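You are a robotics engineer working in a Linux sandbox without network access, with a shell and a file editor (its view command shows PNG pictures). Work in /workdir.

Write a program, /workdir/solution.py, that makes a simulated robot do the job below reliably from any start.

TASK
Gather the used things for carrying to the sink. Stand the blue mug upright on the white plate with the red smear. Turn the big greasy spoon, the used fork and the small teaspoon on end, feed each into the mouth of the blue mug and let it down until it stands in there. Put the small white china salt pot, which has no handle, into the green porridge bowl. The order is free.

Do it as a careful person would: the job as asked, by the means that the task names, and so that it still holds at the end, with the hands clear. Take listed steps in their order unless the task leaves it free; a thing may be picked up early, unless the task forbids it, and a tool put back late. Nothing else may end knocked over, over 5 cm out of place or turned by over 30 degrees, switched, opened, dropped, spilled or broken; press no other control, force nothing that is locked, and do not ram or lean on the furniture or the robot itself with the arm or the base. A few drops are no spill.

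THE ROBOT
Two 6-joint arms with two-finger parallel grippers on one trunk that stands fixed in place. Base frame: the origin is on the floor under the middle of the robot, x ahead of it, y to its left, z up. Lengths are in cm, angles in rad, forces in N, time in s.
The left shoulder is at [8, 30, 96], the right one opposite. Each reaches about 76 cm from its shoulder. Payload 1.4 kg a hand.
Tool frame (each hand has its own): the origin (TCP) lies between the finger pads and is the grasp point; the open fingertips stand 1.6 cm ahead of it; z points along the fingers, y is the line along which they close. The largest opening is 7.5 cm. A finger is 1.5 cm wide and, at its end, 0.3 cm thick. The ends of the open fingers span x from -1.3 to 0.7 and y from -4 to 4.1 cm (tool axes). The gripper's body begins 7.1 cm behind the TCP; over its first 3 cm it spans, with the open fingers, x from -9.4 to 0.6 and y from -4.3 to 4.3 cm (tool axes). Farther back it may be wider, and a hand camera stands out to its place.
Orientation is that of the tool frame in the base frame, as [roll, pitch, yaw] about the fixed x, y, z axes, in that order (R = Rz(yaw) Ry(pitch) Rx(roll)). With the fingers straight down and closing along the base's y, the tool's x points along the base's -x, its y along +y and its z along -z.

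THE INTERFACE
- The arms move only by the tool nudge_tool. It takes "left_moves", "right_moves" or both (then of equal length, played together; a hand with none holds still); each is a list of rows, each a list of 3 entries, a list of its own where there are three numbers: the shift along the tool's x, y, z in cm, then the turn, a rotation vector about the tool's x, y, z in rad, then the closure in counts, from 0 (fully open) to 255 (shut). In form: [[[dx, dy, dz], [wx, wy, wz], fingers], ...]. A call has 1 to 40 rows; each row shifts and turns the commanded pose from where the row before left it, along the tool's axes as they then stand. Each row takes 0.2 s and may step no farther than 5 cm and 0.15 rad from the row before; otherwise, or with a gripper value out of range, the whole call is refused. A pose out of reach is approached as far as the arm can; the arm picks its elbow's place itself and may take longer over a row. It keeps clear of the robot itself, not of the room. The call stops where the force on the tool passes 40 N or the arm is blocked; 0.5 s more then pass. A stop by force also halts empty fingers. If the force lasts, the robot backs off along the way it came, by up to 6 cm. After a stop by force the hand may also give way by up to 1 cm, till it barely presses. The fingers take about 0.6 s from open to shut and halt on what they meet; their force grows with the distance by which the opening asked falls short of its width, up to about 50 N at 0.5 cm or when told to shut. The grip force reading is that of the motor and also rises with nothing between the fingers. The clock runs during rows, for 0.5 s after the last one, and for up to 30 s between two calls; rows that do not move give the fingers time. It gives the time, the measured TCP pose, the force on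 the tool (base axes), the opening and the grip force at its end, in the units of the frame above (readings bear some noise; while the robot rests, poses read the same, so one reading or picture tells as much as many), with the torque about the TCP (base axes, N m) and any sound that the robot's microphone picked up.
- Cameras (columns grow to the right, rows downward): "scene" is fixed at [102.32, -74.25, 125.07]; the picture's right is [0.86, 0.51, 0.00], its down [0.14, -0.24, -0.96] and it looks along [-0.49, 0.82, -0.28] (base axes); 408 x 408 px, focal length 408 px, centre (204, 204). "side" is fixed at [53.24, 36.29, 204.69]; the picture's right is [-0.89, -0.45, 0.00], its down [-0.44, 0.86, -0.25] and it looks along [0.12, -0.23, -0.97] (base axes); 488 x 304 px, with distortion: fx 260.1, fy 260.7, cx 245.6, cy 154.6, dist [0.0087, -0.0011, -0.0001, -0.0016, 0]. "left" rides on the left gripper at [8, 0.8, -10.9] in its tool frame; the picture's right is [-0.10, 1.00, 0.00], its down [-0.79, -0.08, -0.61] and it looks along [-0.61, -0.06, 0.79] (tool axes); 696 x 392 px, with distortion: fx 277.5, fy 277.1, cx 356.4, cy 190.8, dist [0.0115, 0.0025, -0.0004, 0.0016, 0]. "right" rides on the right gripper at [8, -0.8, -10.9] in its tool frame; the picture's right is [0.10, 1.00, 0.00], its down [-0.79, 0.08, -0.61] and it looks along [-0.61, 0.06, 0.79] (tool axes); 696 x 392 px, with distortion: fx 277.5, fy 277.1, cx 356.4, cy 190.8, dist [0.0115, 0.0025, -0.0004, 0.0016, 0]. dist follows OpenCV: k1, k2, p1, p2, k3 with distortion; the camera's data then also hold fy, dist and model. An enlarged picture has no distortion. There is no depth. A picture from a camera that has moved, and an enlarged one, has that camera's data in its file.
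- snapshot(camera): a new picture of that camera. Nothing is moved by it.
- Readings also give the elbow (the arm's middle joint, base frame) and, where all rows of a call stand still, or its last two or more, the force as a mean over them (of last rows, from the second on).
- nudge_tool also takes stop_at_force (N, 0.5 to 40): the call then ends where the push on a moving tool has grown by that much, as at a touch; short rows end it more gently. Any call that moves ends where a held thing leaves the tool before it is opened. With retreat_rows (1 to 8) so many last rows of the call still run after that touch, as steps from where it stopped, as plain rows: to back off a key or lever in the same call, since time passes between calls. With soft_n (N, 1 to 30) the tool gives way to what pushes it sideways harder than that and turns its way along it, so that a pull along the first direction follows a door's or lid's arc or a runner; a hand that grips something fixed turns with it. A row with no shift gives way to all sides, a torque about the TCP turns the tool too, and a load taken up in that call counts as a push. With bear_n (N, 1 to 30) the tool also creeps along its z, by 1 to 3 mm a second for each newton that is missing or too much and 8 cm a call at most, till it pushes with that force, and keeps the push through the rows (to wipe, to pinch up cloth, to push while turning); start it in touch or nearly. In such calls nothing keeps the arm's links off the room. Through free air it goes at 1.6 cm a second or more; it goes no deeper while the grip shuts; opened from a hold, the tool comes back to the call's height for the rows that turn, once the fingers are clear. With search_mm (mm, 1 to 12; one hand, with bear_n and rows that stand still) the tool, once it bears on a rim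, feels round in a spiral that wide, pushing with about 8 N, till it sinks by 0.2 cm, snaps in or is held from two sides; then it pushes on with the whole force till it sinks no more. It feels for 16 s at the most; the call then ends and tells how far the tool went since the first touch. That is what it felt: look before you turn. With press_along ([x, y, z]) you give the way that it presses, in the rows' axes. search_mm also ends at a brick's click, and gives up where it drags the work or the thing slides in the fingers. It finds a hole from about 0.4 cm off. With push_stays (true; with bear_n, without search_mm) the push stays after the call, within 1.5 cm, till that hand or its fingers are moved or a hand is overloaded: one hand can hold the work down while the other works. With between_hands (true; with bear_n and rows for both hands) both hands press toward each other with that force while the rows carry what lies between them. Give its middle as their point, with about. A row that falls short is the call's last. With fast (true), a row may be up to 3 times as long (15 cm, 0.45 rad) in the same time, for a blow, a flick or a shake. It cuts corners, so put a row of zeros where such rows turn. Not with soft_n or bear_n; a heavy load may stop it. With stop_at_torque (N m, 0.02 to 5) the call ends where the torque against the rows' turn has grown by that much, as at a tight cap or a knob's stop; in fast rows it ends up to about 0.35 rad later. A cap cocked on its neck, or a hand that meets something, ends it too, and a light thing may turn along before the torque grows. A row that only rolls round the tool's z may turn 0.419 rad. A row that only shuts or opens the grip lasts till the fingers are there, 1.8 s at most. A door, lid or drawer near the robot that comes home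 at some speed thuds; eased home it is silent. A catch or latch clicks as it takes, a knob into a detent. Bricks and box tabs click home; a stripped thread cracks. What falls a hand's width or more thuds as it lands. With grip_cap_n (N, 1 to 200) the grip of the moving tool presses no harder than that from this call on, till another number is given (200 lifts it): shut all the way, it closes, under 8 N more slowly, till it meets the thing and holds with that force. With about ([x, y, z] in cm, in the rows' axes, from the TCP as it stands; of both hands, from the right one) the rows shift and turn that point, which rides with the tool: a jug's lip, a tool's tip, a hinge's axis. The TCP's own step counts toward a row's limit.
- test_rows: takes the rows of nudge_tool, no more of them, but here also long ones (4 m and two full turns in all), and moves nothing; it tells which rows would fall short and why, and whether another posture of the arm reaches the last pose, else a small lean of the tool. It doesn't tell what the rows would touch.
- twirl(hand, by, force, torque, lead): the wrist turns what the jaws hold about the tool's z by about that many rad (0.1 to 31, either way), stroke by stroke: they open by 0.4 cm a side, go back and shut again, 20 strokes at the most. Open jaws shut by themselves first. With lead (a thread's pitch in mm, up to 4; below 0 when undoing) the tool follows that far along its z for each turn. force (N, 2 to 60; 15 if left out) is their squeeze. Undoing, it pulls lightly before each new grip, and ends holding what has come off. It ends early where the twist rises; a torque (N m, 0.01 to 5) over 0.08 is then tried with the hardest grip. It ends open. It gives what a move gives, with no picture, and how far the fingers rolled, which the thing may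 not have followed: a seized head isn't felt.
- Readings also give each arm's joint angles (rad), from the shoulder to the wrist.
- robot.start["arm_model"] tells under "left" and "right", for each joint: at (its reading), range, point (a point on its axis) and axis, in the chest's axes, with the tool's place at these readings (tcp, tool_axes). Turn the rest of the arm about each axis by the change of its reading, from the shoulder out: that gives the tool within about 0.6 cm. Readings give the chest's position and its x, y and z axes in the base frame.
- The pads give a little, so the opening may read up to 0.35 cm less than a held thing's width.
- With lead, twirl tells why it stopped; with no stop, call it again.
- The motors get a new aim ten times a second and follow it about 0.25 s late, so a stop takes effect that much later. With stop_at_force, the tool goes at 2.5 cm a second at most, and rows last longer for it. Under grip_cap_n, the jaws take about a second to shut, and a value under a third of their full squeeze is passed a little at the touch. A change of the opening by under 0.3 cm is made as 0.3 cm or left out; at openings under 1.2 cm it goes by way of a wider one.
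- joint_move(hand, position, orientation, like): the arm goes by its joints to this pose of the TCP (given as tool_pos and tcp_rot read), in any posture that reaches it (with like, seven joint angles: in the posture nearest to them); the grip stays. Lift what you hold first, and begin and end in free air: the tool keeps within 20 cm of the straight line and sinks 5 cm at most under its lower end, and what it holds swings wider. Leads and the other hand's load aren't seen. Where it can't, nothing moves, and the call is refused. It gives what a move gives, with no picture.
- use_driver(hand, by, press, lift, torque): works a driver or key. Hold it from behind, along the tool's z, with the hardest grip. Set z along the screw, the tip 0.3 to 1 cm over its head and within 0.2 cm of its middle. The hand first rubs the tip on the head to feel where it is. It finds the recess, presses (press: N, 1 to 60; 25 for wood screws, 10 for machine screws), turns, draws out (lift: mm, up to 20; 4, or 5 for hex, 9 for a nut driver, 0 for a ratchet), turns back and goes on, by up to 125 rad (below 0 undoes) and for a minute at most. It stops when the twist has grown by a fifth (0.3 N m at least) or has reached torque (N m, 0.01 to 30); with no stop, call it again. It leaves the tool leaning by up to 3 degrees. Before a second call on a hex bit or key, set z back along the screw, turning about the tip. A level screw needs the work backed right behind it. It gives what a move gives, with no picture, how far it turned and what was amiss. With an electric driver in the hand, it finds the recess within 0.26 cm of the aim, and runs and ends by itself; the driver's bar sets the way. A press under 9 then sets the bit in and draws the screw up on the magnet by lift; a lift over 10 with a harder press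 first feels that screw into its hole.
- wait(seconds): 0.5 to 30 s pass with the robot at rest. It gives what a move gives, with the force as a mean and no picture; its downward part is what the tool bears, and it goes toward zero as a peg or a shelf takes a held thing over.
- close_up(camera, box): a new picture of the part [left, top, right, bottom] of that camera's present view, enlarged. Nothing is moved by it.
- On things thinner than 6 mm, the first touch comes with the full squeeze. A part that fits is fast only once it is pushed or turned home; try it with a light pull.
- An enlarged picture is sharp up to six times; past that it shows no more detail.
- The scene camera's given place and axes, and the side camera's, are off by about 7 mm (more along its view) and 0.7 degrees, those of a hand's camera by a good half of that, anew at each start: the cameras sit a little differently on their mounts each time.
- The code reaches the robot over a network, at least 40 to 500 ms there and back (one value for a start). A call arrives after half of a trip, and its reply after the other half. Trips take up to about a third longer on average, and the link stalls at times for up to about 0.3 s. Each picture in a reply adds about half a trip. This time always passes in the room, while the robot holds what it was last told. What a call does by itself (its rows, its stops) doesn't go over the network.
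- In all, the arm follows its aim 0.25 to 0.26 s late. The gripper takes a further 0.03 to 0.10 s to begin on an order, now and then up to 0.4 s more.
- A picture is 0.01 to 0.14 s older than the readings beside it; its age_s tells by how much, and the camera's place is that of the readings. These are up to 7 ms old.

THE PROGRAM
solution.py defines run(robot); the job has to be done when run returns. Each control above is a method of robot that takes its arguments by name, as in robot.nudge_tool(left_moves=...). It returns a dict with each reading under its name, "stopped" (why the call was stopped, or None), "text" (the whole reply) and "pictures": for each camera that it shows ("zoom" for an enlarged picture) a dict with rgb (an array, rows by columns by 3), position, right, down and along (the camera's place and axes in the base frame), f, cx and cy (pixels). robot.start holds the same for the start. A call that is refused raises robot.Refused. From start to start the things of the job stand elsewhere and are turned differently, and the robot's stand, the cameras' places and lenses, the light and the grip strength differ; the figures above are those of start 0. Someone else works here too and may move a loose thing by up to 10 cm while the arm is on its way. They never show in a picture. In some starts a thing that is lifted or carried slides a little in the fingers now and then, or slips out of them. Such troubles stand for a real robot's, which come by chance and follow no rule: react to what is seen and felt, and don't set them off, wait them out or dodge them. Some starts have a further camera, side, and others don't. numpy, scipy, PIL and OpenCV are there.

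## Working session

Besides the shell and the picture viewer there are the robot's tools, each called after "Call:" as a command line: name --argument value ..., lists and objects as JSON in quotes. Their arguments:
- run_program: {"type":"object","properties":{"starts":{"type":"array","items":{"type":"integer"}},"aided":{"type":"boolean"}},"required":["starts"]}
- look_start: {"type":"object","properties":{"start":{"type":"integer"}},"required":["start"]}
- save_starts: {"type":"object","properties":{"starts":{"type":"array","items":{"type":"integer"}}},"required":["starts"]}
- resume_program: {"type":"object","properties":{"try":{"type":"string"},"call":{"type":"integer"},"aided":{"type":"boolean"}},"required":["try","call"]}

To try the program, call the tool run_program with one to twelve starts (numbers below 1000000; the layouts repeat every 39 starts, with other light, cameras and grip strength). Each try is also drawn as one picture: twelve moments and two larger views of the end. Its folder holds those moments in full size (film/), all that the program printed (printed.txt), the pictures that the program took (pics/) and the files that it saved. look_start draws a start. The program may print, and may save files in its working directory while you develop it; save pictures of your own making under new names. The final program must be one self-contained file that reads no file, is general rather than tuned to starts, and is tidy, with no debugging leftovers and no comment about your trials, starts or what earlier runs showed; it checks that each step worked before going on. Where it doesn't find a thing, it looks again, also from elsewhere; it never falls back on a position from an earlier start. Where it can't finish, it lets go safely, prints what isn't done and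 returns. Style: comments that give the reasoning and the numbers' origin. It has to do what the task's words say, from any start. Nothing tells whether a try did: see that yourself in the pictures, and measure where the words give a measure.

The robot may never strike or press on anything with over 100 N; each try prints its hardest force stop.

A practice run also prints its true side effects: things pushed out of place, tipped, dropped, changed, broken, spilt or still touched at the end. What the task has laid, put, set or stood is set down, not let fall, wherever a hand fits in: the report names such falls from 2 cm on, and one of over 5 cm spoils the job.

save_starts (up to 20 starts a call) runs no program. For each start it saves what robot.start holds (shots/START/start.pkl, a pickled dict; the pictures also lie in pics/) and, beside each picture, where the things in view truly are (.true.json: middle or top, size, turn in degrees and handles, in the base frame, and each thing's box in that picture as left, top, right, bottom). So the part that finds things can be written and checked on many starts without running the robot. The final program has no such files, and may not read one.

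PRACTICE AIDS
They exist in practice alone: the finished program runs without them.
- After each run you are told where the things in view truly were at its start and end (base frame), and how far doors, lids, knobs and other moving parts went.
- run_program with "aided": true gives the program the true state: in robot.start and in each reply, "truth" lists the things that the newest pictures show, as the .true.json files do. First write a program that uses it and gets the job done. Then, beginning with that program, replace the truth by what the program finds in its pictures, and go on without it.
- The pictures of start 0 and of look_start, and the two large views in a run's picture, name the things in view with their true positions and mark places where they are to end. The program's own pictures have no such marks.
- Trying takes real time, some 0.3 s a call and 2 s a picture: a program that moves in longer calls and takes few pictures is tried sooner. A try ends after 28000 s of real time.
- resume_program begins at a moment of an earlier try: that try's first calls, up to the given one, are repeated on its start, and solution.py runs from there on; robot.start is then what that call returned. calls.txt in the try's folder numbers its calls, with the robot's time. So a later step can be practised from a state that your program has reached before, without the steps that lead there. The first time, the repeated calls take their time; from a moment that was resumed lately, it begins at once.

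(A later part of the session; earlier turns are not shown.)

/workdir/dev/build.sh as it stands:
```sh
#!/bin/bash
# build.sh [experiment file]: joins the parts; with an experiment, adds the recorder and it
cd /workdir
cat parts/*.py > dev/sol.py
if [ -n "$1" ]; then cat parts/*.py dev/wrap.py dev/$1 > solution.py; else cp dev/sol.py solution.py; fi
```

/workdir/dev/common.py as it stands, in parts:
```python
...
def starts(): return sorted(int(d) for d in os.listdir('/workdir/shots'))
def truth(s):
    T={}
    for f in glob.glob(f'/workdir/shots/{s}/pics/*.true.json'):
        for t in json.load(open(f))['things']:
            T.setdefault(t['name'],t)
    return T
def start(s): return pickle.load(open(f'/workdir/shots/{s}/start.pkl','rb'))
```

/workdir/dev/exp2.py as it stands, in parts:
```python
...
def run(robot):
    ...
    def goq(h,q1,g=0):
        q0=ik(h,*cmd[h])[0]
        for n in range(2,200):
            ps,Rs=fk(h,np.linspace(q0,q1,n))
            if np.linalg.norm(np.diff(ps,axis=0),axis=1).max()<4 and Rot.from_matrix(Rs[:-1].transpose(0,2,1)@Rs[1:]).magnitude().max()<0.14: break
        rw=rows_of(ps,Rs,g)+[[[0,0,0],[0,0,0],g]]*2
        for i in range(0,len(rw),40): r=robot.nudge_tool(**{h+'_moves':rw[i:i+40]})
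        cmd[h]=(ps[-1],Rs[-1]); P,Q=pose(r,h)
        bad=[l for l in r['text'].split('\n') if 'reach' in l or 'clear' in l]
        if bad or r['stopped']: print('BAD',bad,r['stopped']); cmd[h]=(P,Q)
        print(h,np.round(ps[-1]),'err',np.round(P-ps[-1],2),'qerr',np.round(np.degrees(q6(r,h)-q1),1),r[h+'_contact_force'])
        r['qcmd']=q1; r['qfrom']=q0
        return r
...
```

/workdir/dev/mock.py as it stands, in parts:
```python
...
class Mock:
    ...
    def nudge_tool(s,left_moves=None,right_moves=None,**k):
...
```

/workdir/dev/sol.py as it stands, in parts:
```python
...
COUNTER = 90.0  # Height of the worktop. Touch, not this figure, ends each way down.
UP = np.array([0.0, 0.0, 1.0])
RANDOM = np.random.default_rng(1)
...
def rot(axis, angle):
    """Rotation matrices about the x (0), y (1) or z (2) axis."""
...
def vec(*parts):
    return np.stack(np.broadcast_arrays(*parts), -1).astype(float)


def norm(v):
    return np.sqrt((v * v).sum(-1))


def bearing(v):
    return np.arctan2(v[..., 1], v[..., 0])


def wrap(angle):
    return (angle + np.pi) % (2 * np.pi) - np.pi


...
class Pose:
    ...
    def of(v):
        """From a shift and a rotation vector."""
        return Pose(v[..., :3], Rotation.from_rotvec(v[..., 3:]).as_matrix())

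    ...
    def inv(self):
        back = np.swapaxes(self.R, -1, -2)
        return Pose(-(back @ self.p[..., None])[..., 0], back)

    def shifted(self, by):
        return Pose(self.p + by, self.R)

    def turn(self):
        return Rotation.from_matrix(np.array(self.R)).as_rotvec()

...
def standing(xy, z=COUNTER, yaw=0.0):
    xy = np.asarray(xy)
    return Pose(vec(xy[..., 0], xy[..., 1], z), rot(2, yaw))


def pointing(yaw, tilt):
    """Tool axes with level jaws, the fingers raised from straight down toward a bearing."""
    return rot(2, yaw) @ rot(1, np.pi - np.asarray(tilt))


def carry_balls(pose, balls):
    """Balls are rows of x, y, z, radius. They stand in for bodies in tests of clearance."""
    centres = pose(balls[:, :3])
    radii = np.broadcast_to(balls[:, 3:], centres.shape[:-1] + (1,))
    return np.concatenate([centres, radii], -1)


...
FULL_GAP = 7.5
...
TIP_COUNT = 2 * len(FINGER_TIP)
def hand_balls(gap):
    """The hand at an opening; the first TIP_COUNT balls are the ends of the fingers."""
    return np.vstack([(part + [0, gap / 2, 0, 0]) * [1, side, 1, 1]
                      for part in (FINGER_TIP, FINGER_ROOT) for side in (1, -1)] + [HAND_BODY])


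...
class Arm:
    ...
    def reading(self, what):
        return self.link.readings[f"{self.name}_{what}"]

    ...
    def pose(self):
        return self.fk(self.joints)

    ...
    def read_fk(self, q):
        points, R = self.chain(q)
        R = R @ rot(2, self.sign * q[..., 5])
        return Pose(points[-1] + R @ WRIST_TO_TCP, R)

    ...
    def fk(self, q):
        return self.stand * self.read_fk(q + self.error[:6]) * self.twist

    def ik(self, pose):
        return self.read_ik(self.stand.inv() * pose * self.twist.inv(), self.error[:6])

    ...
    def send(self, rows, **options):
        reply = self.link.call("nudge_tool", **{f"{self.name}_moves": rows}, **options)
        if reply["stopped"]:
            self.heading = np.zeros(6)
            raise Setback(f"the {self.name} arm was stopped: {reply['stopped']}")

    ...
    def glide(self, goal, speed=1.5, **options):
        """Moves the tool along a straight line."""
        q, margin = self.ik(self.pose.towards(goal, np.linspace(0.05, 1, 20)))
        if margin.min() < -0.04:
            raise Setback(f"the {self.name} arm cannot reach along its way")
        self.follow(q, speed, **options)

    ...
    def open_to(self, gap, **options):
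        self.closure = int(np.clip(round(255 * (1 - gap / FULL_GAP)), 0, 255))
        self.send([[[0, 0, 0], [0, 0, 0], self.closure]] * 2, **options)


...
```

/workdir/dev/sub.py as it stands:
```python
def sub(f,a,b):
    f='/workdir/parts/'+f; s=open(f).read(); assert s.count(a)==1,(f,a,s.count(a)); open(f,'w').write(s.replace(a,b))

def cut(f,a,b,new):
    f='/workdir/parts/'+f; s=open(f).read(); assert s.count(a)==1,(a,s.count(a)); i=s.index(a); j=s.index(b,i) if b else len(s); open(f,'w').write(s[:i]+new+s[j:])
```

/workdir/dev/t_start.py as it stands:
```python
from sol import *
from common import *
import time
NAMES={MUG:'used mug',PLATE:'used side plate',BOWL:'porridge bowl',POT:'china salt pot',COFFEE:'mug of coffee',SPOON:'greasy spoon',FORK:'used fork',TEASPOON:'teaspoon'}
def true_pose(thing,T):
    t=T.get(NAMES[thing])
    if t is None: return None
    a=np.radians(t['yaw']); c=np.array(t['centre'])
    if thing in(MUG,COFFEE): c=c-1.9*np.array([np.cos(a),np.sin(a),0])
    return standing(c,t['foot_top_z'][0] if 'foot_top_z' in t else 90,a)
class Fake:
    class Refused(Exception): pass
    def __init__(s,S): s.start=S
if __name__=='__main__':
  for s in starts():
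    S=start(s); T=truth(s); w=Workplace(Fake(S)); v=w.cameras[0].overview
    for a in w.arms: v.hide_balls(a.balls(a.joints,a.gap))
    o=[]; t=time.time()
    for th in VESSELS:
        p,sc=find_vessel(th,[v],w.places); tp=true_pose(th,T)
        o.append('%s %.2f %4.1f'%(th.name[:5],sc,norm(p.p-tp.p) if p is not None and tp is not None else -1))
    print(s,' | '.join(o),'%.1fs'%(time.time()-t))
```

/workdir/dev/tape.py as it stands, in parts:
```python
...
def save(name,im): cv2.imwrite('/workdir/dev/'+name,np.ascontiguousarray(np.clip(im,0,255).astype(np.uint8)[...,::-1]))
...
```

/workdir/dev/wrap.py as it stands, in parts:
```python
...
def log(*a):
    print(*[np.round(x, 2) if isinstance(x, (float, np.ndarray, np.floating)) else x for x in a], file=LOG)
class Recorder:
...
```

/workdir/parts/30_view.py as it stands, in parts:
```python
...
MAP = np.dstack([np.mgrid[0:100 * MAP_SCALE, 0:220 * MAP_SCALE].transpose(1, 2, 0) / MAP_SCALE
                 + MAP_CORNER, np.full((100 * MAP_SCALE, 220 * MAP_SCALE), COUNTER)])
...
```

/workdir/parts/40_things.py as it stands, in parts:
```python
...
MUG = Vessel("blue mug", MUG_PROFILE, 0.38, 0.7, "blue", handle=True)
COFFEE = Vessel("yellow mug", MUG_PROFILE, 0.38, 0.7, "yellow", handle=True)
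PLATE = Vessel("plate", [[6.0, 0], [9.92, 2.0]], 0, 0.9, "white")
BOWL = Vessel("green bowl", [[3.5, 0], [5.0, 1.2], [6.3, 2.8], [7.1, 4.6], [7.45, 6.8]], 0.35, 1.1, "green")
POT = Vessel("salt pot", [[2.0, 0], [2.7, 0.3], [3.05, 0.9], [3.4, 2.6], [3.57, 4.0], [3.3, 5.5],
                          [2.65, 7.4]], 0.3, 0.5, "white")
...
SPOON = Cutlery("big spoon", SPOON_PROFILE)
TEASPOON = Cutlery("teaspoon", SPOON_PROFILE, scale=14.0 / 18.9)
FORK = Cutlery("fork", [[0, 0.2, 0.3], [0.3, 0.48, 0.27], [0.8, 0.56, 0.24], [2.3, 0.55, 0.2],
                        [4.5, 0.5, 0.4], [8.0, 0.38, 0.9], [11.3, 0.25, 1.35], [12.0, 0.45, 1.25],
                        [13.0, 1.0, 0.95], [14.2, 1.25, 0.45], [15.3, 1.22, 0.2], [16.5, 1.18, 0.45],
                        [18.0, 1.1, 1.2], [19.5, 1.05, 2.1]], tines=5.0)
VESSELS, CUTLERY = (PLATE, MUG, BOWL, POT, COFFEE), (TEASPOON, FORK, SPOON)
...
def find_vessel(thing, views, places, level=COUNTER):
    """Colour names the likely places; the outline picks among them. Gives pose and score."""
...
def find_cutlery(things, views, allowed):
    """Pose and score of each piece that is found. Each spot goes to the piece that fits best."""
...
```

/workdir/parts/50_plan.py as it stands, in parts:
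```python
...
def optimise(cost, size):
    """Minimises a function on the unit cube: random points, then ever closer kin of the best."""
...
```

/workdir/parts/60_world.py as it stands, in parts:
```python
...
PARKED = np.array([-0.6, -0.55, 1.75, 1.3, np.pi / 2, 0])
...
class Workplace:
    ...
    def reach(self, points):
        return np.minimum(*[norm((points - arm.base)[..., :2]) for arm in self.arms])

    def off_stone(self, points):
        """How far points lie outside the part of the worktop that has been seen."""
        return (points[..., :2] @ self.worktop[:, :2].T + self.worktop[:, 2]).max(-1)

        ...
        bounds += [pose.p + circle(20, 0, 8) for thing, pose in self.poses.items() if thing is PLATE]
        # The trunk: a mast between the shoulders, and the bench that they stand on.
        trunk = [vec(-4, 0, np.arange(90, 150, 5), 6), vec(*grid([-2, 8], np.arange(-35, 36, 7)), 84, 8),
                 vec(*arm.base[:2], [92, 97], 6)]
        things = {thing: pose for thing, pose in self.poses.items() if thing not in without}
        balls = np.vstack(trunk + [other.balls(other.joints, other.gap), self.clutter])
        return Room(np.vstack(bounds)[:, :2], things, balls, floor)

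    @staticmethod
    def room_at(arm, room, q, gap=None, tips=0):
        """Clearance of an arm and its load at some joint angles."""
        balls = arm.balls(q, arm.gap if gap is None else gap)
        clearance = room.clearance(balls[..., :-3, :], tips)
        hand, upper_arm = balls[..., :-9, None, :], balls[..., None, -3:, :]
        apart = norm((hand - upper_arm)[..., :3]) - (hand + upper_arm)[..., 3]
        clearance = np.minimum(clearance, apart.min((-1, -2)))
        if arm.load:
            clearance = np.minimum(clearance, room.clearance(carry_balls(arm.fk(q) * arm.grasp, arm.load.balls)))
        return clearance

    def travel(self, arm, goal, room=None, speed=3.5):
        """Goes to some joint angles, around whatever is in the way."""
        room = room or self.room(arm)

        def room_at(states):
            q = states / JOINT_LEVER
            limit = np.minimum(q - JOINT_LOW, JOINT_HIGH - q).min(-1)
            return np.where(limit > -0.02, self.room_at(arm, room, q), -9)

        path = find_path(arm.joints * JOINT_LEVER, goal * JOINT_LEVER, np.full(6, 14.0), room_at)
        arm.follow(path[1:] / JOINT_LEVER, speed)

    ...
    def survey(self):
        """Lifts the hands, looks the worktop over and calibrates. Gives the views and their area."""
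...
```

```bash
cd /workdir/dev && cat > ../parts/65_find.py <<'E'
E
rm ../parts/65_find.py
cat > exp5.py <<'E'
def run(robot):
    rec = Recorder(robot)
    try:
        w = Workplace(rec)
        views, area = w.survey()
        pl = w.places[w.off_stone(w.places) < 7]
        for th in (PLATE, MUG, BOWL, COFFEE, POT):
            p, sc = find_vessel(th, views, pl); w.poses[th] = p; log(th.name, p.p, sc)
        for th, (p, sc) in find_cutlery(CUTLERY, views, (w.off_stone(MAP) < 7) & (w.reach(MAP) < 76)).items():
            w.poses[th] = p; log(th.name, p.p, sc)
        arm = w.arms[0]
        def show(tag, ref):
            o = ref.inv() * arm.pose
            log(tag, arm.pose.p - ref.p, np.degrees(o.turn()), 'F', np.array(arm.reading('contact_force')), 'T', np.array(arm.reading('torque')))
        for xy, tilt in (((50, 45), 0.0), ((64, 58), 0.0), ((52, 47), 1.35)):
            yaw = bearing(np.array(xy) - arm.base[:2]); R = pointing(yaw, tilt)
            low = (hand_balls(2)[:, :3] @ R.T)[:, 2] - hand_balls(2)[:, 3]
            goal = Pose([*xy, COUNTER - low.min()], R)
            q, m = arm.ik(goal.shifted(3 * UP)); log('---', xy, tilt, m, goal.p)
            if m < 0: continue
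            w.travel(arm, q); arm.open_to(2.5); show('travel', goal.shifted(3 * UP))
            arm.glide(goal.shifted(0.8 * UP)); show('glide', goal.shifted(0.8 * UP))
            for i in range(3):
                arm.glide(goal.shifted(0.8 * UP)); show('settle', goal.shifted(0.8 * UP))
            for i in range(12):
                d = arm.pose.R.T @ [0, 0, -0.2]
                arm.send([[d.tolist(), [0, 0, 0], arm.closure]] + [[[0, 0, 0], [0, 0, 0], arm.closure]] * 2); show('cmd %.1f' % (0.6 - 0.2 * i), goal)
            for i in range(6):
                d = arm.pose.R.T @ [0, 0, 0.4]
                arm.send([[d.tolist(), [0, 0, 0], arm.closure]] + [[[0, 0, 0], [0, 0, 0], arm.closure]] * 2); show('cmd %.1f' % (-1.2 + 0.4 * i), goal)
            arm.glide(goal.shifted(3 * UP)); show('up', goal)
            for f in (6, 10):
                d = arm.pose.R.T @ [0, 0, -0.2]
                r = rec.nudge_tool(left_moves=[[d.tolist(), [0, 0, 0], arm.closure]] * 24, stop_at_force=f); w.link.readings = r; show('stop %d' % f, goal); log(r['text'][:300].replace('\n', ' '))
                arm.glide(goal.shifted(3 * UP)); show('up', goal)
            r = rec.nudge_tool(left_moves=[[(arm.pose.R.T @ [0, 0, -2.]).tolist(), [0, 0, 0], arm.closure]]); w.link.readings = r
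            r = rec.nudge_tool(left_moves=[[[0, 0, 0], [0, 0, 0], arm.closure]] * 8, bear_n=3, press_along=(arm.pose.R.T @ -UP).tolist()); w.link.readings = r; show('bear', goal); log(r['text'][:300].replace('\n', ' '))
            arm.glide(goal.shifted(3 * UP)); show('up', goal)
    except Exception:
        log(traceback.format_exc())
    rec.save()
E
./build.sh exp5.py
```

```text
(no output)
```

Call:
run_program --starts '[26]'

```text
start 26: the program ran to its end; ended at 168 s after 72 calls; force stops 0; side effects: none; picture: runs/009_start26/film.png
truly, at the start (base frame, cm): used mug middle [65.7, -16.5, 94.7], turned -30.0 degrees; used side plate middle [48.2, 4.0, 91.0], turned -4.0 degrees; greasy spoon middle [49.2, -20.0, 90.9], turned -120.0 degrees; mug dirty top [64.1, -15.6, 90.7], turned -30.0 degrees; teaspoon middle [37.1, -26.4, 90.7], turned -66.0 degrees; used fork middle [50.1, 18.7, 91.1], turned -178.0 degrees; china salt pot middle [41.0, 29.5, 93.7], turned -103.0 degrees; porridge bowl middle [62.9, 36.9, 93.4], turned -16.0 degrees; top drawer middle [57.5, -36.6, 77.4], slid to 0.0 (shut 0.0, open 42.0); dish brush middle [62.2, -50.0, 92.0], turned -86.0 degrees; second drawer middle [57.4, -36.6, 60.9], slid to 0.0 (shut 0.0, open 42.0)
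truly, at the end (base frame, cm): used mug middle [65.7, -16.5, 94.7], turned -30.0 degrees; used side plate middle [48.2, 4.0, 91.0], turned -4.0 degrees; greasy spoon middle [49.2, -20.0, 90.9], turned -120.0 degrees; mug dirty top [64.1, -15.6, 90.7], turned -30.0 degrees; teaspoon middle [37.1, -26.4, 90.7], turned -66.0 degrees; used fork middle [50.1, 18.7, 91.1], turned -178.0 degrees; china salt pot middle [41.0, 29.5, 93.7], turned -103.0 degrees; porridge bowl middle [62.9, 36.9, 93.4], turned -16.0 degrees; kitchen scale middle [73.0, 63.0, 90.9], turned -87.0 degrees; blender speed dial middle [83.7, 37.0, 98.5], turned to 0.0 degrees (shut 0.0, open 120.0); mug of coffee middle [69.0, 16.5, 94.7], turned -120.0 degrees; dial middle [81.0, 21.0, 94.8], turned to 0.0 degrees (shut 0.0, open 355.0); kitchen timer middle [81.0, 21.0, 91.7], turned -90.0 degrees; milk jug middle [90.5, 52.5, 95.0], turned 180.0 degrees; blender middle [93.0, 37.0, 97.5], turned -90.0 degrees; blender jug middle [93.0, 34.5, 115.3], turned -90.0 degrees
truly, parts that move: top drawer slides from 0 (shut) to 420 (open) mm: 0 at the start, 0 to 0 on the way, 0 at the end; second drawer slides from 0 (shut) to 420 (open) mm: 0 at the start, 0 to 0 on the way, 0 at the end; blender speed dial turns from 0 (shut) to 120 (open) degrees: 0 at the start, 0 to 0 on the way, 0 at the end; dial turns from 0 (shut) to 355 (open) degrees: 0 at the start, 0 to 0 on the way, 0 at the end; kitchen scale tare button slides from 0 (shut) to 2 (open) mm: -0 at the start, -0 to -0 on the way, -0 at the end; kettle switch turns from 0 (shut) to 14 (open) degrees: 0 at the start, 0 to 0 on the way, 0 at the end; kettle lid turns from 0 (shut) to 82 (open) degrees: -0 at the start, -0 to -0 on the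 way, -0 at the end
```

```bash
cd /workdir; cat runs/009_start26/log.txt | tr -s ' ' | cut -c1-260
```

```text
plate [47.83 4.13 90. ] 0.36
blue mug [ 63.76 -15.46 90. ] 0.52
green bowl [62.73 37.06 90. ] 0.38
yellow mug [69.57 18.03 90. ] 0.49
salt pot [40.75 29.65 90. ] 0.45
teaspoon [ 36.78 -26.35 90. ] 0.61
fork [49.83 18.79 90. ] 0.55
big spoon [ 48.83 -19.94 90. ] 0.53
--- (50, 45) 0.0 -0.21 [50. 45. 91.65]
--- (64, 58) 0.0 -1.74 [64. 58. 91.65]
--- (52, 47) 1.35 0.85 [52. 47. 97.7]
travel [ 0.19 -0.19 -0.01] [0.66 0.17 0.24] F [-1.3 0. 1.1] T [-0.02 0.04 -0.02]
glide [-0.15 0.07 0.2 ] [-0.09 0.21 -0.27] F [-0.3 -0.5 2.8] T [-0.03 0.09 -0.04]
settle [-0.05 -0.04 -0.09] [-0.12 -0.23 0.02] F [-0.7 1. 2.5] T [-0.08 0.07 -0.05]
settle [ 0.15 -0.02 0.01] [ 0.23 0.28 -0.02] F [-3. -1.4 -2.9] T [ 0. -0.08 0. ]
settle [0.07 0.17 0.11] [-0.52 -0.4 -0.03] F [ 1.1 1.3 -1.7] T [ 0. -0.03 -0.05]
cmd 0.6 [-0.02 0.19 0.82] [-0.58 -0.34 -0.03] F [3.1 1.2 1.2] T [0.01 0.02 0.03]
cmd 0.4 [-0.11 0.14 0.63] [-0.46 -0.23 -0.02] F [1.8 0.9 0.4] T [-0.01 0.03 -0.03]
cmd 0.2 [-0.13 0.06 0.64] [-0.47 -0.52 -0.02] F [0.5 1.9 0.8] T [ 0.01 0.09 -0.07]
cmd -0.0 [-0.03 0.08 0.77] [-0.53 -1.03 -0.02] F [0.2 0. 2. ] T [-0.01 0.02 -0.04]
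cmd -0.2 [-0.06 0.05 0.51] [-0.53 -0.92 -0.01] F [0. 0.3 1.2] T [ 0. 0.07 -0.03]
cmd -0.4 [-0.02 0.07 0.24] [-0.53 -0.92 -0.01] F [-0.3 0.4 2.6] T [ 0. 0.05 -0.04]
cmd -0.6 [0.02 0.11 0.13] [-0.64 -0.92 -0.03] F [-0.3 -0.1 2.6] T [ 0. 0.12 -0.03]
cmd -0.8 [ 0.05 0.17 -0.1 ] [-0.64 -0.92 -0.03] F [ 0.4 -0.4 2. ] T [0.01 0.05 0.01]
cmd -1.0 [ 0.03 0.16 -0.22] [-0.53 -1.03 -0.02] F [-0.6 0.2 2.6] T [-0.02 0.08 -0.02]
cmd -1.2 [ 0.11 0.19 -0.43] [-0.58 -1.03 -0.03] F [-0.3 0.1 2. ] T [-0.03 0.09 -0.02]
cmd -1.4 [ 0.14 0.19 -0.38] [-0.59 -1.32 -0.03] F [-0.8 -0.7 3.6] T [-0.18 0.52 -0.05]
cmd -1.6 [ 0.19 0.2 -0.32] [-0.59 -1.72 -0.03] F [-1.7 0.4 3.9] T [-0.21 0.51 -0.02]
cmd -1.2 [ 0.21 0.17 -0.29] [-0.53 -1.72 -0.02] F [0.8 0.8 2.3] T [-0.22 0.54 -0.04]
cmd -0.8 [ 0.2 0.2 -0.26] [-0.53 -1.72 -0.02] F [ 2.6 1. -1. ] T [ 0.04 -0.04 -0.08]
cmd -0.4 [ 0.08 0.17 -0.4 ] [-0.64 -1.03 -0.02] F [ 0.4 0.3 -3.1] T [ 0.03 -0.06 -0.01]
cmd 0.0 [-0.1 0.13 -0.65] [-0.58 0.18 -0.01] F [ 0.3 0.3 -2.4] T [ 0. 0.01 -0.04]
cmd 0.4 [-0.15 0.07 -0.26] [-0.58 0. 0. ] F [-0.9 0. -1.7] T [ 0.02 -0.07 -0.02]
cmd 0.8 [-0.03 0.09 0.12] [-0.52 -0.05 0.01] F [-0.9 -0.5 -3. ] T [ 0.03 -0.04 -0.03]
up [ 0.2 -0.03 3.41] [0.28 0.05 0.02] F [ 1.7 -1.2 -2.7] T [ 0.04 -0.05 0.03]
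stop 6 [ 0.33 0.02 -0.13] [ 0.33 -1.22 0.01] F [-0.5 -0.3 1.1] T [-0.04 0.08 0.01]
t: 153.3 left_tool_pos: [52.85, 46.83, 98.32] left_tcp_rot: [-3.056, 1.389, -2.711] left_contact_force: [-0.5, -0.3, 1.1] left_torque: [-0.04, 0.08, 0.01] left_finger_gap: 2.5 left_grip_force: 0.0 left_joint angles: [-0.347, 0.18, 0.0, 2.271, -0.7, 1.567, 0.01
up [-0.28 0.05 1.51] [-0.51 1.27 -0.02] F [ 0.7 0.4 -2.8] T [ 0.04 -0.09 -0.08]
 !! 68 stopped in row 24 (left hand): the force on the tool changed by as much as was asked; the commanded pose now lies on the row's line, as far along as the tool got ["stopped in row 24 (left hand): the force on the tool changed by as much as was asked; the
stop 10 [ 0.17 0.21 -0.52] [-0.47 -0.63 0.01] F [ 2.4 0.6 -1.6] T [0. 0.01 0. ]
t: 160.7 left_tool_pos: [52.69, 47.03, 97.93] left_tcp_rot: [-3.075, 1.379, -2.716] left_contact_force: [2.4, 0.6, -1.6] left_torque: [0.0, 0.01, 0.0] left_finger_gap: 2.5 left_grip_force: 0.0 left_joint angles: [-0.347, 0.182, 0.0, 2.272, -0.691, 1.581, 0.016
up [-0.28 -0.11 2.16] [0.12 1.89 0.01] F [-0.6 0.1 -2.7] T [ 0.03 -0.04 0.06]
bear [-0.09 -0.2 -0.8 ] [0.28 0.57 0.05] F [-0.3 -0.1 2.5] T [-0.03 0.05 0.01]
t: 165.8 left_tool_pos: [52.44, 46.62, 97.64] left_tcp_rot: [-3.072, 1.358, -2.726] left_contact_force: [-0.3, -0.1, 2.5] left_mean force: [-0.32, 0.14, 4.05] left_torque: [-0.03, 0.05, 0.01] left_finger_gap: 2.5 left_grip_force: 0.1 left_joint angles: [-0.346
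up [-0.26 0.02 1.62] [-0.22 1.2 -0.01] F [-0.4 -1.3 -3.6] T [-0.01 -0.08 -0.04]
```

```bash
cd /workdir/dev && cat > ../parts/70_holds.py <<'E'


# --------------------------------------------------------------------------------------------
# Ways to hold the things. Each maps points of the unit cube to tool poses and their costs.
# --------------------------------------------------------------------------------------------

def span(share, low, high):
    return low + share * (high - low)


def barrier(x):
    """A cost that is small for ample x, 1 at x = 1, and 8 where nothing is left."""
    return np.where(x > 0.25, 1 / np.maximum(x, 0.25), 8 - 16 * x)


def placed(R, tool_point, at):
    """The tool poses with the given axes that bring a point of the hand to some places."""
    return Pose(at - (R @ np.asarray(tool_point, float)[..., None])[..., 0], R)


class RimHold:
    """The mug is wider than the jaws open, so they pinch its wall, to the left or the right."""

    opening, widths, lift = 3.2, (0.1, 1.9), 3.2
    slack = [0.8, 0.5, 0.8, 0.15, 0.2, 0.15]

    @staticmethod
    def tools(thing, pose, heading, u):
        yaw, tilt, side = heading + span(u[:, 0], -1.3, 1.3), span(u[:, 1], 0.3, 1.22), np.sign(u[:, 2] - 0.5)
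        # The flat inner pad spans a chord of 3.9 cm. The flatter the hand, the less deep it dips.
        front, slope = 1.9 - 1.45 * tilt, np.tan(tilt + 0.095)
        depth = np.minimum(2.3, (3.9 - front) / slope)
        corner = vec((depth * slope - front) / 2, 3.4 * side, thing.height - depth)
        tools = standing(pose.p, pose.p[..., 2], yaw) * placed(pointing(0, tilt), [0.47, 0, 1.57], corner)
        from_handle = np.abs(wrap(yaw + side * np.pi / 2 - pose.yaw))
        return tools, (np.maximum(tilt - 0.6, 0) / 0.5) ** 2 + barrier((from_handle - 0.7) / 0.15)

    @staticmethod
    def way_out(tools):
        return 4.0 * UP


class BellyHold:
    """The pot just fits between the jaws. Above its belly they have 0.3 cm a side to spare."""

    opening, widths, lift = FULL_GAP, (5.0, 7.35), 2.5
    slack = [0.8, 0.3, 0.8, 0.1, 0.3, 0.1]

    @staticmethod
    def tools(thing, pose, heading, u):
        yaw, tilt, height = heading + span(u[:, 0], -1.3, 1.3), span(u[:, 1], 0, 1.4), span(u[:, 2], 5.6, 6.8)
        tools = standing(pose.p, pose.p[..., 2], yaw) * placed(pointing(0, tilt), [-0.1, 0, 0.9], vec(0, 0, height))
        return tools, 0.7 * u[:, 2] ** 2 + 0.2 * tilt

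    @staticmethod
    def way_out(tools):
        return 2.0 * UP - 4.0 * tools.R[..., 2]


class HandleHold:
    """Cutlery is taken across its handle, with the fingertips down on the worktop."""

    opening, widths, lift = 2.8, (0.1, 1.8), 4.0
    slack = [2.0, 0.4, 0.5, 0.3, 0.3, 0.08]
    TIPS = np.array([[x, y, z] for x, z in ((0.47, 1.57), (-0.2, 1.68), (-0.9, 1.23)) for y in (-1.5, 1.5)])

    @classmethod
    def tools(cls, thing, pose, heading, u):
        along = span(u[:, 0], -0.75, 0.25) * thing.size
        pitch, roll = span(u[:, 1], -0.9, 0.9), span(u[:, 2], -0.5, 0.5)
        R = rot(0, roll) @ pointing(np.pi * (u[:, 3] > 0.5), pitch)
        lowest = (R[:, 2] @ cls.TIPS.T).min(-1)
        # The handle comes to lie between the pads, 0.7 cm or its own height above their ends.
        point = thing.point(along)
        inward = (point[:, 2] + lowest + (R[:, 2] @ [-0.2, 0, 0]) * -1) / R[:, 2, 2]
        tools = pose * placed(R, vec(-0.2, 0, inward), point)
        # Jaws that lean sideways must still reach below the handle with the higher finger.
        bite = point[:, 2] - 1.5 * np.abs(np.sin(roll))
        return tools, barrier(bite / 0.25) + (roll / 0.35) ** 2 + (pitch / 0.9) ** 2

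    @staticmethod
    def way_out(tools):
        return 4.0 * UP


HOLDS = {MUG: RimHold, POT: BellyHold, TEASPOON: HandleHold, FORK: HandleHold, SPOON: HandleHold}
E
cat > ../parts/80_job.py <<'E'


# --------------------------------------------------------------------------------------------
# The job
# --------------------------------------------------------------------------------------------

HOMES = {POT: BOWL, MUG: PLATE, FORK: MUG, SPOON: MUG, TEASPOON: MUG}
WORKABLE = 9.0  # Plans that cost more than this have a joint or a clearance at its limit.


class Job(Workplace):
    # ---- planning

    def strain(self, arm, room, cost, stops):
        """Adds the cost of joints near their limits and of tight room to that of some plans.

        Each stop gives tool poses, the opening, and the load's poses or None. Room is costly
        to test, so that only the likelier plans are.
        """
        solved = [arm.ik(tools) for tools, _, _ in stops]
        cost = cost + barrier(np.min([margin for _, margin in solved], 0) / 0.04)
        likely = np.argsort(cost + 2 * RANDOM.random(len(cost)))[:250]
        hand, load = np.full((2, len(likely)), np.inf)
        for (q, _), (_, gap, loads) in zip(solved, stops):
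            hand = np.minimum(hand, self.hand_room(arm, room, q[likely], gap, TIP_COUNT))
            if loads is not None:
                balls = carry_balls(loads[1][likely], loads[0].balls)
                load = np.minimum(load, room.clearance(balls, len(loads[0].balls)))
        total = cost + 1000
        total[likely] = cost[likely] + barrier(hand / 0.5) + barrier(load / 0.4)
        return total

    def picking(self, arm, thing, pose, u):
        """Tool poses, their costs, and the stops on the way to them."""
        hold = HOLDS[thing]
        tools, cost = hold.tools(thing, pose, bearing(pose.p - arm.base), u)
        ways = (0, hold.way_out(tools), hold.lift * UP)
        return tools, cost, [(tools.shifted(way), hold.opening, None) for way in ways]

    def homing(self, thing, grasps, u):
        """Poses for a thing in its home, their costs, and the stops on the way down to them."""
        home = HOMES[thing]
        floor = self.poses[home].p + home.floor * UP
        across, along = span(u[:, :2], -1, 1).T
        if thing in VESSELS:
            # Leaning a little, or off the middle, brings a far home within reach.
            room, lean = (2.0, 0.1) if thing is MUG else (1.2, 0.26)
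            leans = Pose.of(vec(0, 0, 0, *span(u[:, 2:4], -lean, lean).T, 0))
            goals = (leans * standing([0, 0], 0, span(u[:, 4], -4, 4))).shifted(
                floor + vec(room * across, room * along, 0.8 * thing.radius * np.sin(leans.tilt)))
            cost = 0.6 * (across ** 2 + along ** 2) + (leans.tilt / lean) ** 2
            rises = (0.8, 4.0) if thing is MUG else (0.8, 4.0, 7.5)
        else:
            # Head down, or its weight would lever a long piece out over the rim. It leans away
            # from the robot, so that it comes to rest with its handle out of the next one's way.
            away = bearing(floor) + span(u[:, 2], -1.0, 1.0)
            lean = span(u[:, 3], 0.1, 0.45)
            R = rot(2, away) @ rot(1, lean + np.pi / 2) @ rot(0, span(u[:, 4], -4, 4))
            foot = floor + (rot(2, away) @ vec(span(u[:, 1], -2.6, 0), 1.5 * across, 0)[..., None])[..., 0]
            goals = placed(R, thing.point(thing.size), foot)
            cost = 0.5 * span(u[:, 2], -1, 1) ** 2 + ((lean - 0.3) / 0.3) ** 2
            rises = (1.6, 4.0, 7.0, 10.5)
        tools = goals * grasps.inv()
        stops = [(tools, HOLDS[thing].opening, None), (tools.shifted(4 * UP), HOLDS[thing].opening, None)]
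        return goals, cost, stops + [(tools.shifted(rise * UP), 1.0, (thing, goals.shifted(rise * UP))) for rise in rises]

    def direct_plan(self, arm, thing):
        """The best tool pose for taking a thing straight to its home, and its cost."""
        pose, room = self.poses[thing], self.room(arm, without=[thing])

        def cost(u):
            tools, pick_cost, pick_stops = self.picking(arm, thing, pose, u[:, :4])
            _, home_cost, home_stops = self.homing(thing, tools.inv() * pose, u[:, 4:])
            return self.strain(arm, room, pick_cost + home_cost, pick_stops + home_stops)

        u, total = optimise(cost, 9)
        return total, self.picking(arm, thing, pose, u[None, :4])[0][0], u
E
python3 - <<'E'
from sub import *
cut('60_world.py','    @staticmethod\n    def room_at','    def travel','''    @staticmethod
    def hand_room(arm, room, q, gap, tips=0):
        """Clearance of an arm at some joint angles, from the room and from itself."""
        balls = arm.balls(q, gap)
        hand, upper_arm = balls[..., :-9, None, :], balls[..., None, -3:, :]
        apart = norm((hand - upper_arm)[..., :3]) - (hand + upper_arm)[..., 3]
        return np.minimum(room.clearance(balls[..., :-3, :], tips), apart.min((-1, -2)))

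    def room_at(self, arm, room, q):
        """Clearance of an arm and its load."""
        clearance = self.hand_room(arm, room, q, arm.gap)
        if arm.load:
            clearance = np.minimum(clearance, room.clearance(carry_balls(arm.fk(q) * arm.grasp, arm.load.balls)))
        return clearance

''')
E
./build.sh
cat > t_plan.py <<'E'
from t_start import *
import sys
def world(s):
    S=start(s); T=truth(s); w=Job(Fake(S)); r=dict(S); w.link.readings=r
    for a in w.arms:
        P=a.read_fk(PARKED); r[a.name+'_tool_pos']=P.p; r[a.name+'_tcp_rot']=Rotation.from_matrix(np.array(P.R)).as_euler('xyz')
    for th in VESSELS+CUTLERY:
        p=true_pose(th,T)
        if p is not None: w.poses[th]=standing(p.p,90,p.yaw)
    return w
if __name__=='__main__':
  for s in starts()[int(sys.argv[1])::2]:
    w=world(s); o='%2d '%s; t=time.time()
    for th in (POT,MUG,FORK,SPOON,TEASPOON):
        if th not in w.poses or HOMES[th] not in w.poses: o+='   ?  |'; continue
        c=[w.direct_plan(a,th) for a in w.arms]; k=int(c[1][0]<c[0][0]); o+=' %s %5.1f t%3.0f |'%('LR'[k],min(c[k][0],99),np.degrees(np.pi-c[k][1].tilt))
        del w.poses[th]
        if th is MUG: w.poses[MUG]=standing(w.poses[PLATE].p,90.9,0)
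    print(o,'%.0fs'%(time.time()-t),flush=True)
E
export OMP_NUM_THREADS=1 OPENBLAS_NUM_THREADS=1; (python3 t_plan.py 0 > /tmp/a.txt & python3 t_plan.py 1 > /tmp/b.txt; wait); sort -n /tmp/a.txt /tmp/b.txt
```

```text
 0  L   3.3 t 65 | R  99.0 t 70 | L   1.5 t 12 | L   4.4 t 32 | R  99.0 t 19 | 16s
 1  L   1.4 t 64 | R   1.5 t 54 | L   2.0 t 27 | R   2.4 t 18 | R   3.1 t 16 | 15s
 2  L   1.3 t 65 | R   1.1 t 48 | L   1.4 t  9 | R   1.3 t 12 | R   2.7 t 16 | 16s
 3  L   1.5 t 66 | R  89.5 t 70 | L   1.6 t 21 | R   1.5 t 13 | R   2.1 t 12 | 14s
 4  L   1.4 t 65 | R   0.9 t 42 | L   1.0 t  7 | R   1.1 t 10 | R   1.6 t  3 | 18s
 5  L   1.1 t 58 | R   2.3 t 67 | L   1.5 t 16 | R   1.4 t 15 | R   1.8 t  2 | 15s
 6  L   1.2 t 60 | R   1.4 t 53 | L   4.2 t 21 | R   1.1 t  4 | R   2.0 t 13 | 16s
 7  L   1.0 t 48 | R   2.4 t 65 | L   1.1 t  6 | R   1.5 t  4 | R   2.1 t  5 | 16s
 8  L   1.3 t 65 | R   1.3 t 53 | R   2.0 t 32 | R   1.5 t 14 | R   1.8 t  9 | 16s
 9  L   1.0 t 51 | R   1.1 t 47 | L   1.4 t 13 | R   1.2 t  7 | R   4.6 t 17 | 17s
10  L   1.3 t 63 | R   1.2 t 51 | L   1.4 t  9 | R   1.0 t  3 | L   7.5 t 48 | 15s
11  L   1.5 t 66 | R   1.5 t 55 | L   1.4 t  9 | R   7.6 t 38 | R   2.0 t 15 | 15s
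12  L   1.1 t 51 | L   1.9 t 61 | L   1.1 t  5 | L   1.4 t 12 | L  18.3 t 28 | 16s
13  L   1.2 t 56 | R   1.9 t 61 | L   1.2 t 14 | R   1.0 t  2 | R  13.0 t 18 | 15s
14  L   1.1 t 51 | R   1.5 t 55 | L   1.1 t  7 | R   1.0 t  5 | R   3.5 t 24 | 16s
16  L   1.2 t 64 | R   1.5 t 54 | L   1.2 t  5 | R   1.2 t  7 | R   1.5 t 10 | 15s
17  L   1.3 t 65 | R   2.2 t 65 | L   1.4 t 13 | R   1.2 t 14 | R  18.1 t 22 | 15s
18  L   1.6 t 66 | R   1.5 t 55 | L   1.1 t  9 | R   3.0 t 36 | L   3.7 t 33 | 16s
20  L   1.1 t 51 | R   1.4 t 54 | L   3.3 t 24 | R   1.0 t  1 | R   2.8 t 13 | 15s
21  L   1.3 t 63 | R   1.7 t 59 | L   1.3 t 13 | R   1.1 t 11 | R  23.0 t 27 | 15s
22  R   2.3 t 67 | R   1.1 t 47 | R   1.5 t 10 | R   1.1 t 10 | R   1.6 t  1 | 14s
23  L   1.0 t 51 | R   1.4 t 53 | L   1.4 t  8 | R   1.1 t 11 | R   4.5 t 16 | 15s
24  L   1.1 t 55 | R   1.3 t 52 | L   1.4 t  8 | R   1.0 t 11 | R   1.9 t 13 | 15s
25  L   1.2 t 62 | R   1.4 t 54 | L   2.2 t 20 | R   1.4 t 15 | R   1.6 t  2 | 14s
26  L   1.1 t 48 | R   1.2 t 50 | L   1.5 t 19 | R   1.2 t 12 | R   1.5 t 11 | 15s
27  R   1.4 t 65 | R   1.7 t 59 | R   1.0 t  8 | R   1.5 t 21 | R   1.6 t 17 | 14s
28  L   1.2 t 64 | R   1.1 t 48 | L   1.2 t  5 | R   1.0 t  8 | R   1.9 t  7 | 16s
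29  L   1.2 t 59 | R   1.3 t 51 | L   3.2 t  6 | R   1.0 t  1 | R   3.5 t 19 | 15s
30  L   1.3 t 63 | R  48.7 t 70 | L   1.6 t 11 | R   1.0 t  3 | R   1.9 t 19 | 15s
31  L   1.1 t 56 | R   1.7 t 57 | L   1.6 t 21 | R   1.0 t  9 | R   1.8 t  6 | 15s
32  L   2.4 t 69 | R   1.4 t 54 | L   1.9 t 28 | R   1.3 t 10 | R   1.8 t  6 | 16s
33  L   1.9 t 68 | R   1.8 t 59 | L   2.6 t 21 | R   1.1 t  5 | R   1.6 t  5 | 16s
34  L   1.1 t 54 | R   1.1 t 49 | L   1.4 t  7 | R   1.0 t  1 | R   2.4 t 26 | 15s
35  L   1.3 t 64 | R   1.7 t 59 | L   3.9 t 24 | R   1.0 t  3 | R   2.4 t 24 | 16s
36  L   3.2 t 64 | R   2.6 t 69 | L   2.9 t 19 | R   1.5 t 21 | R  16.7 t 25 | 14s
37  L   1.2 t 61 | R   1.9 t 59 | L   1.8 t 27 | L   3.8 t 28 | R   1.9 t  9 | 13s
38  R   6.3 t 64 | R   1.0 t 46 | R   2.9 t 22 | R   1.5 t 16 | R   1.6 t  1 | 14s
```

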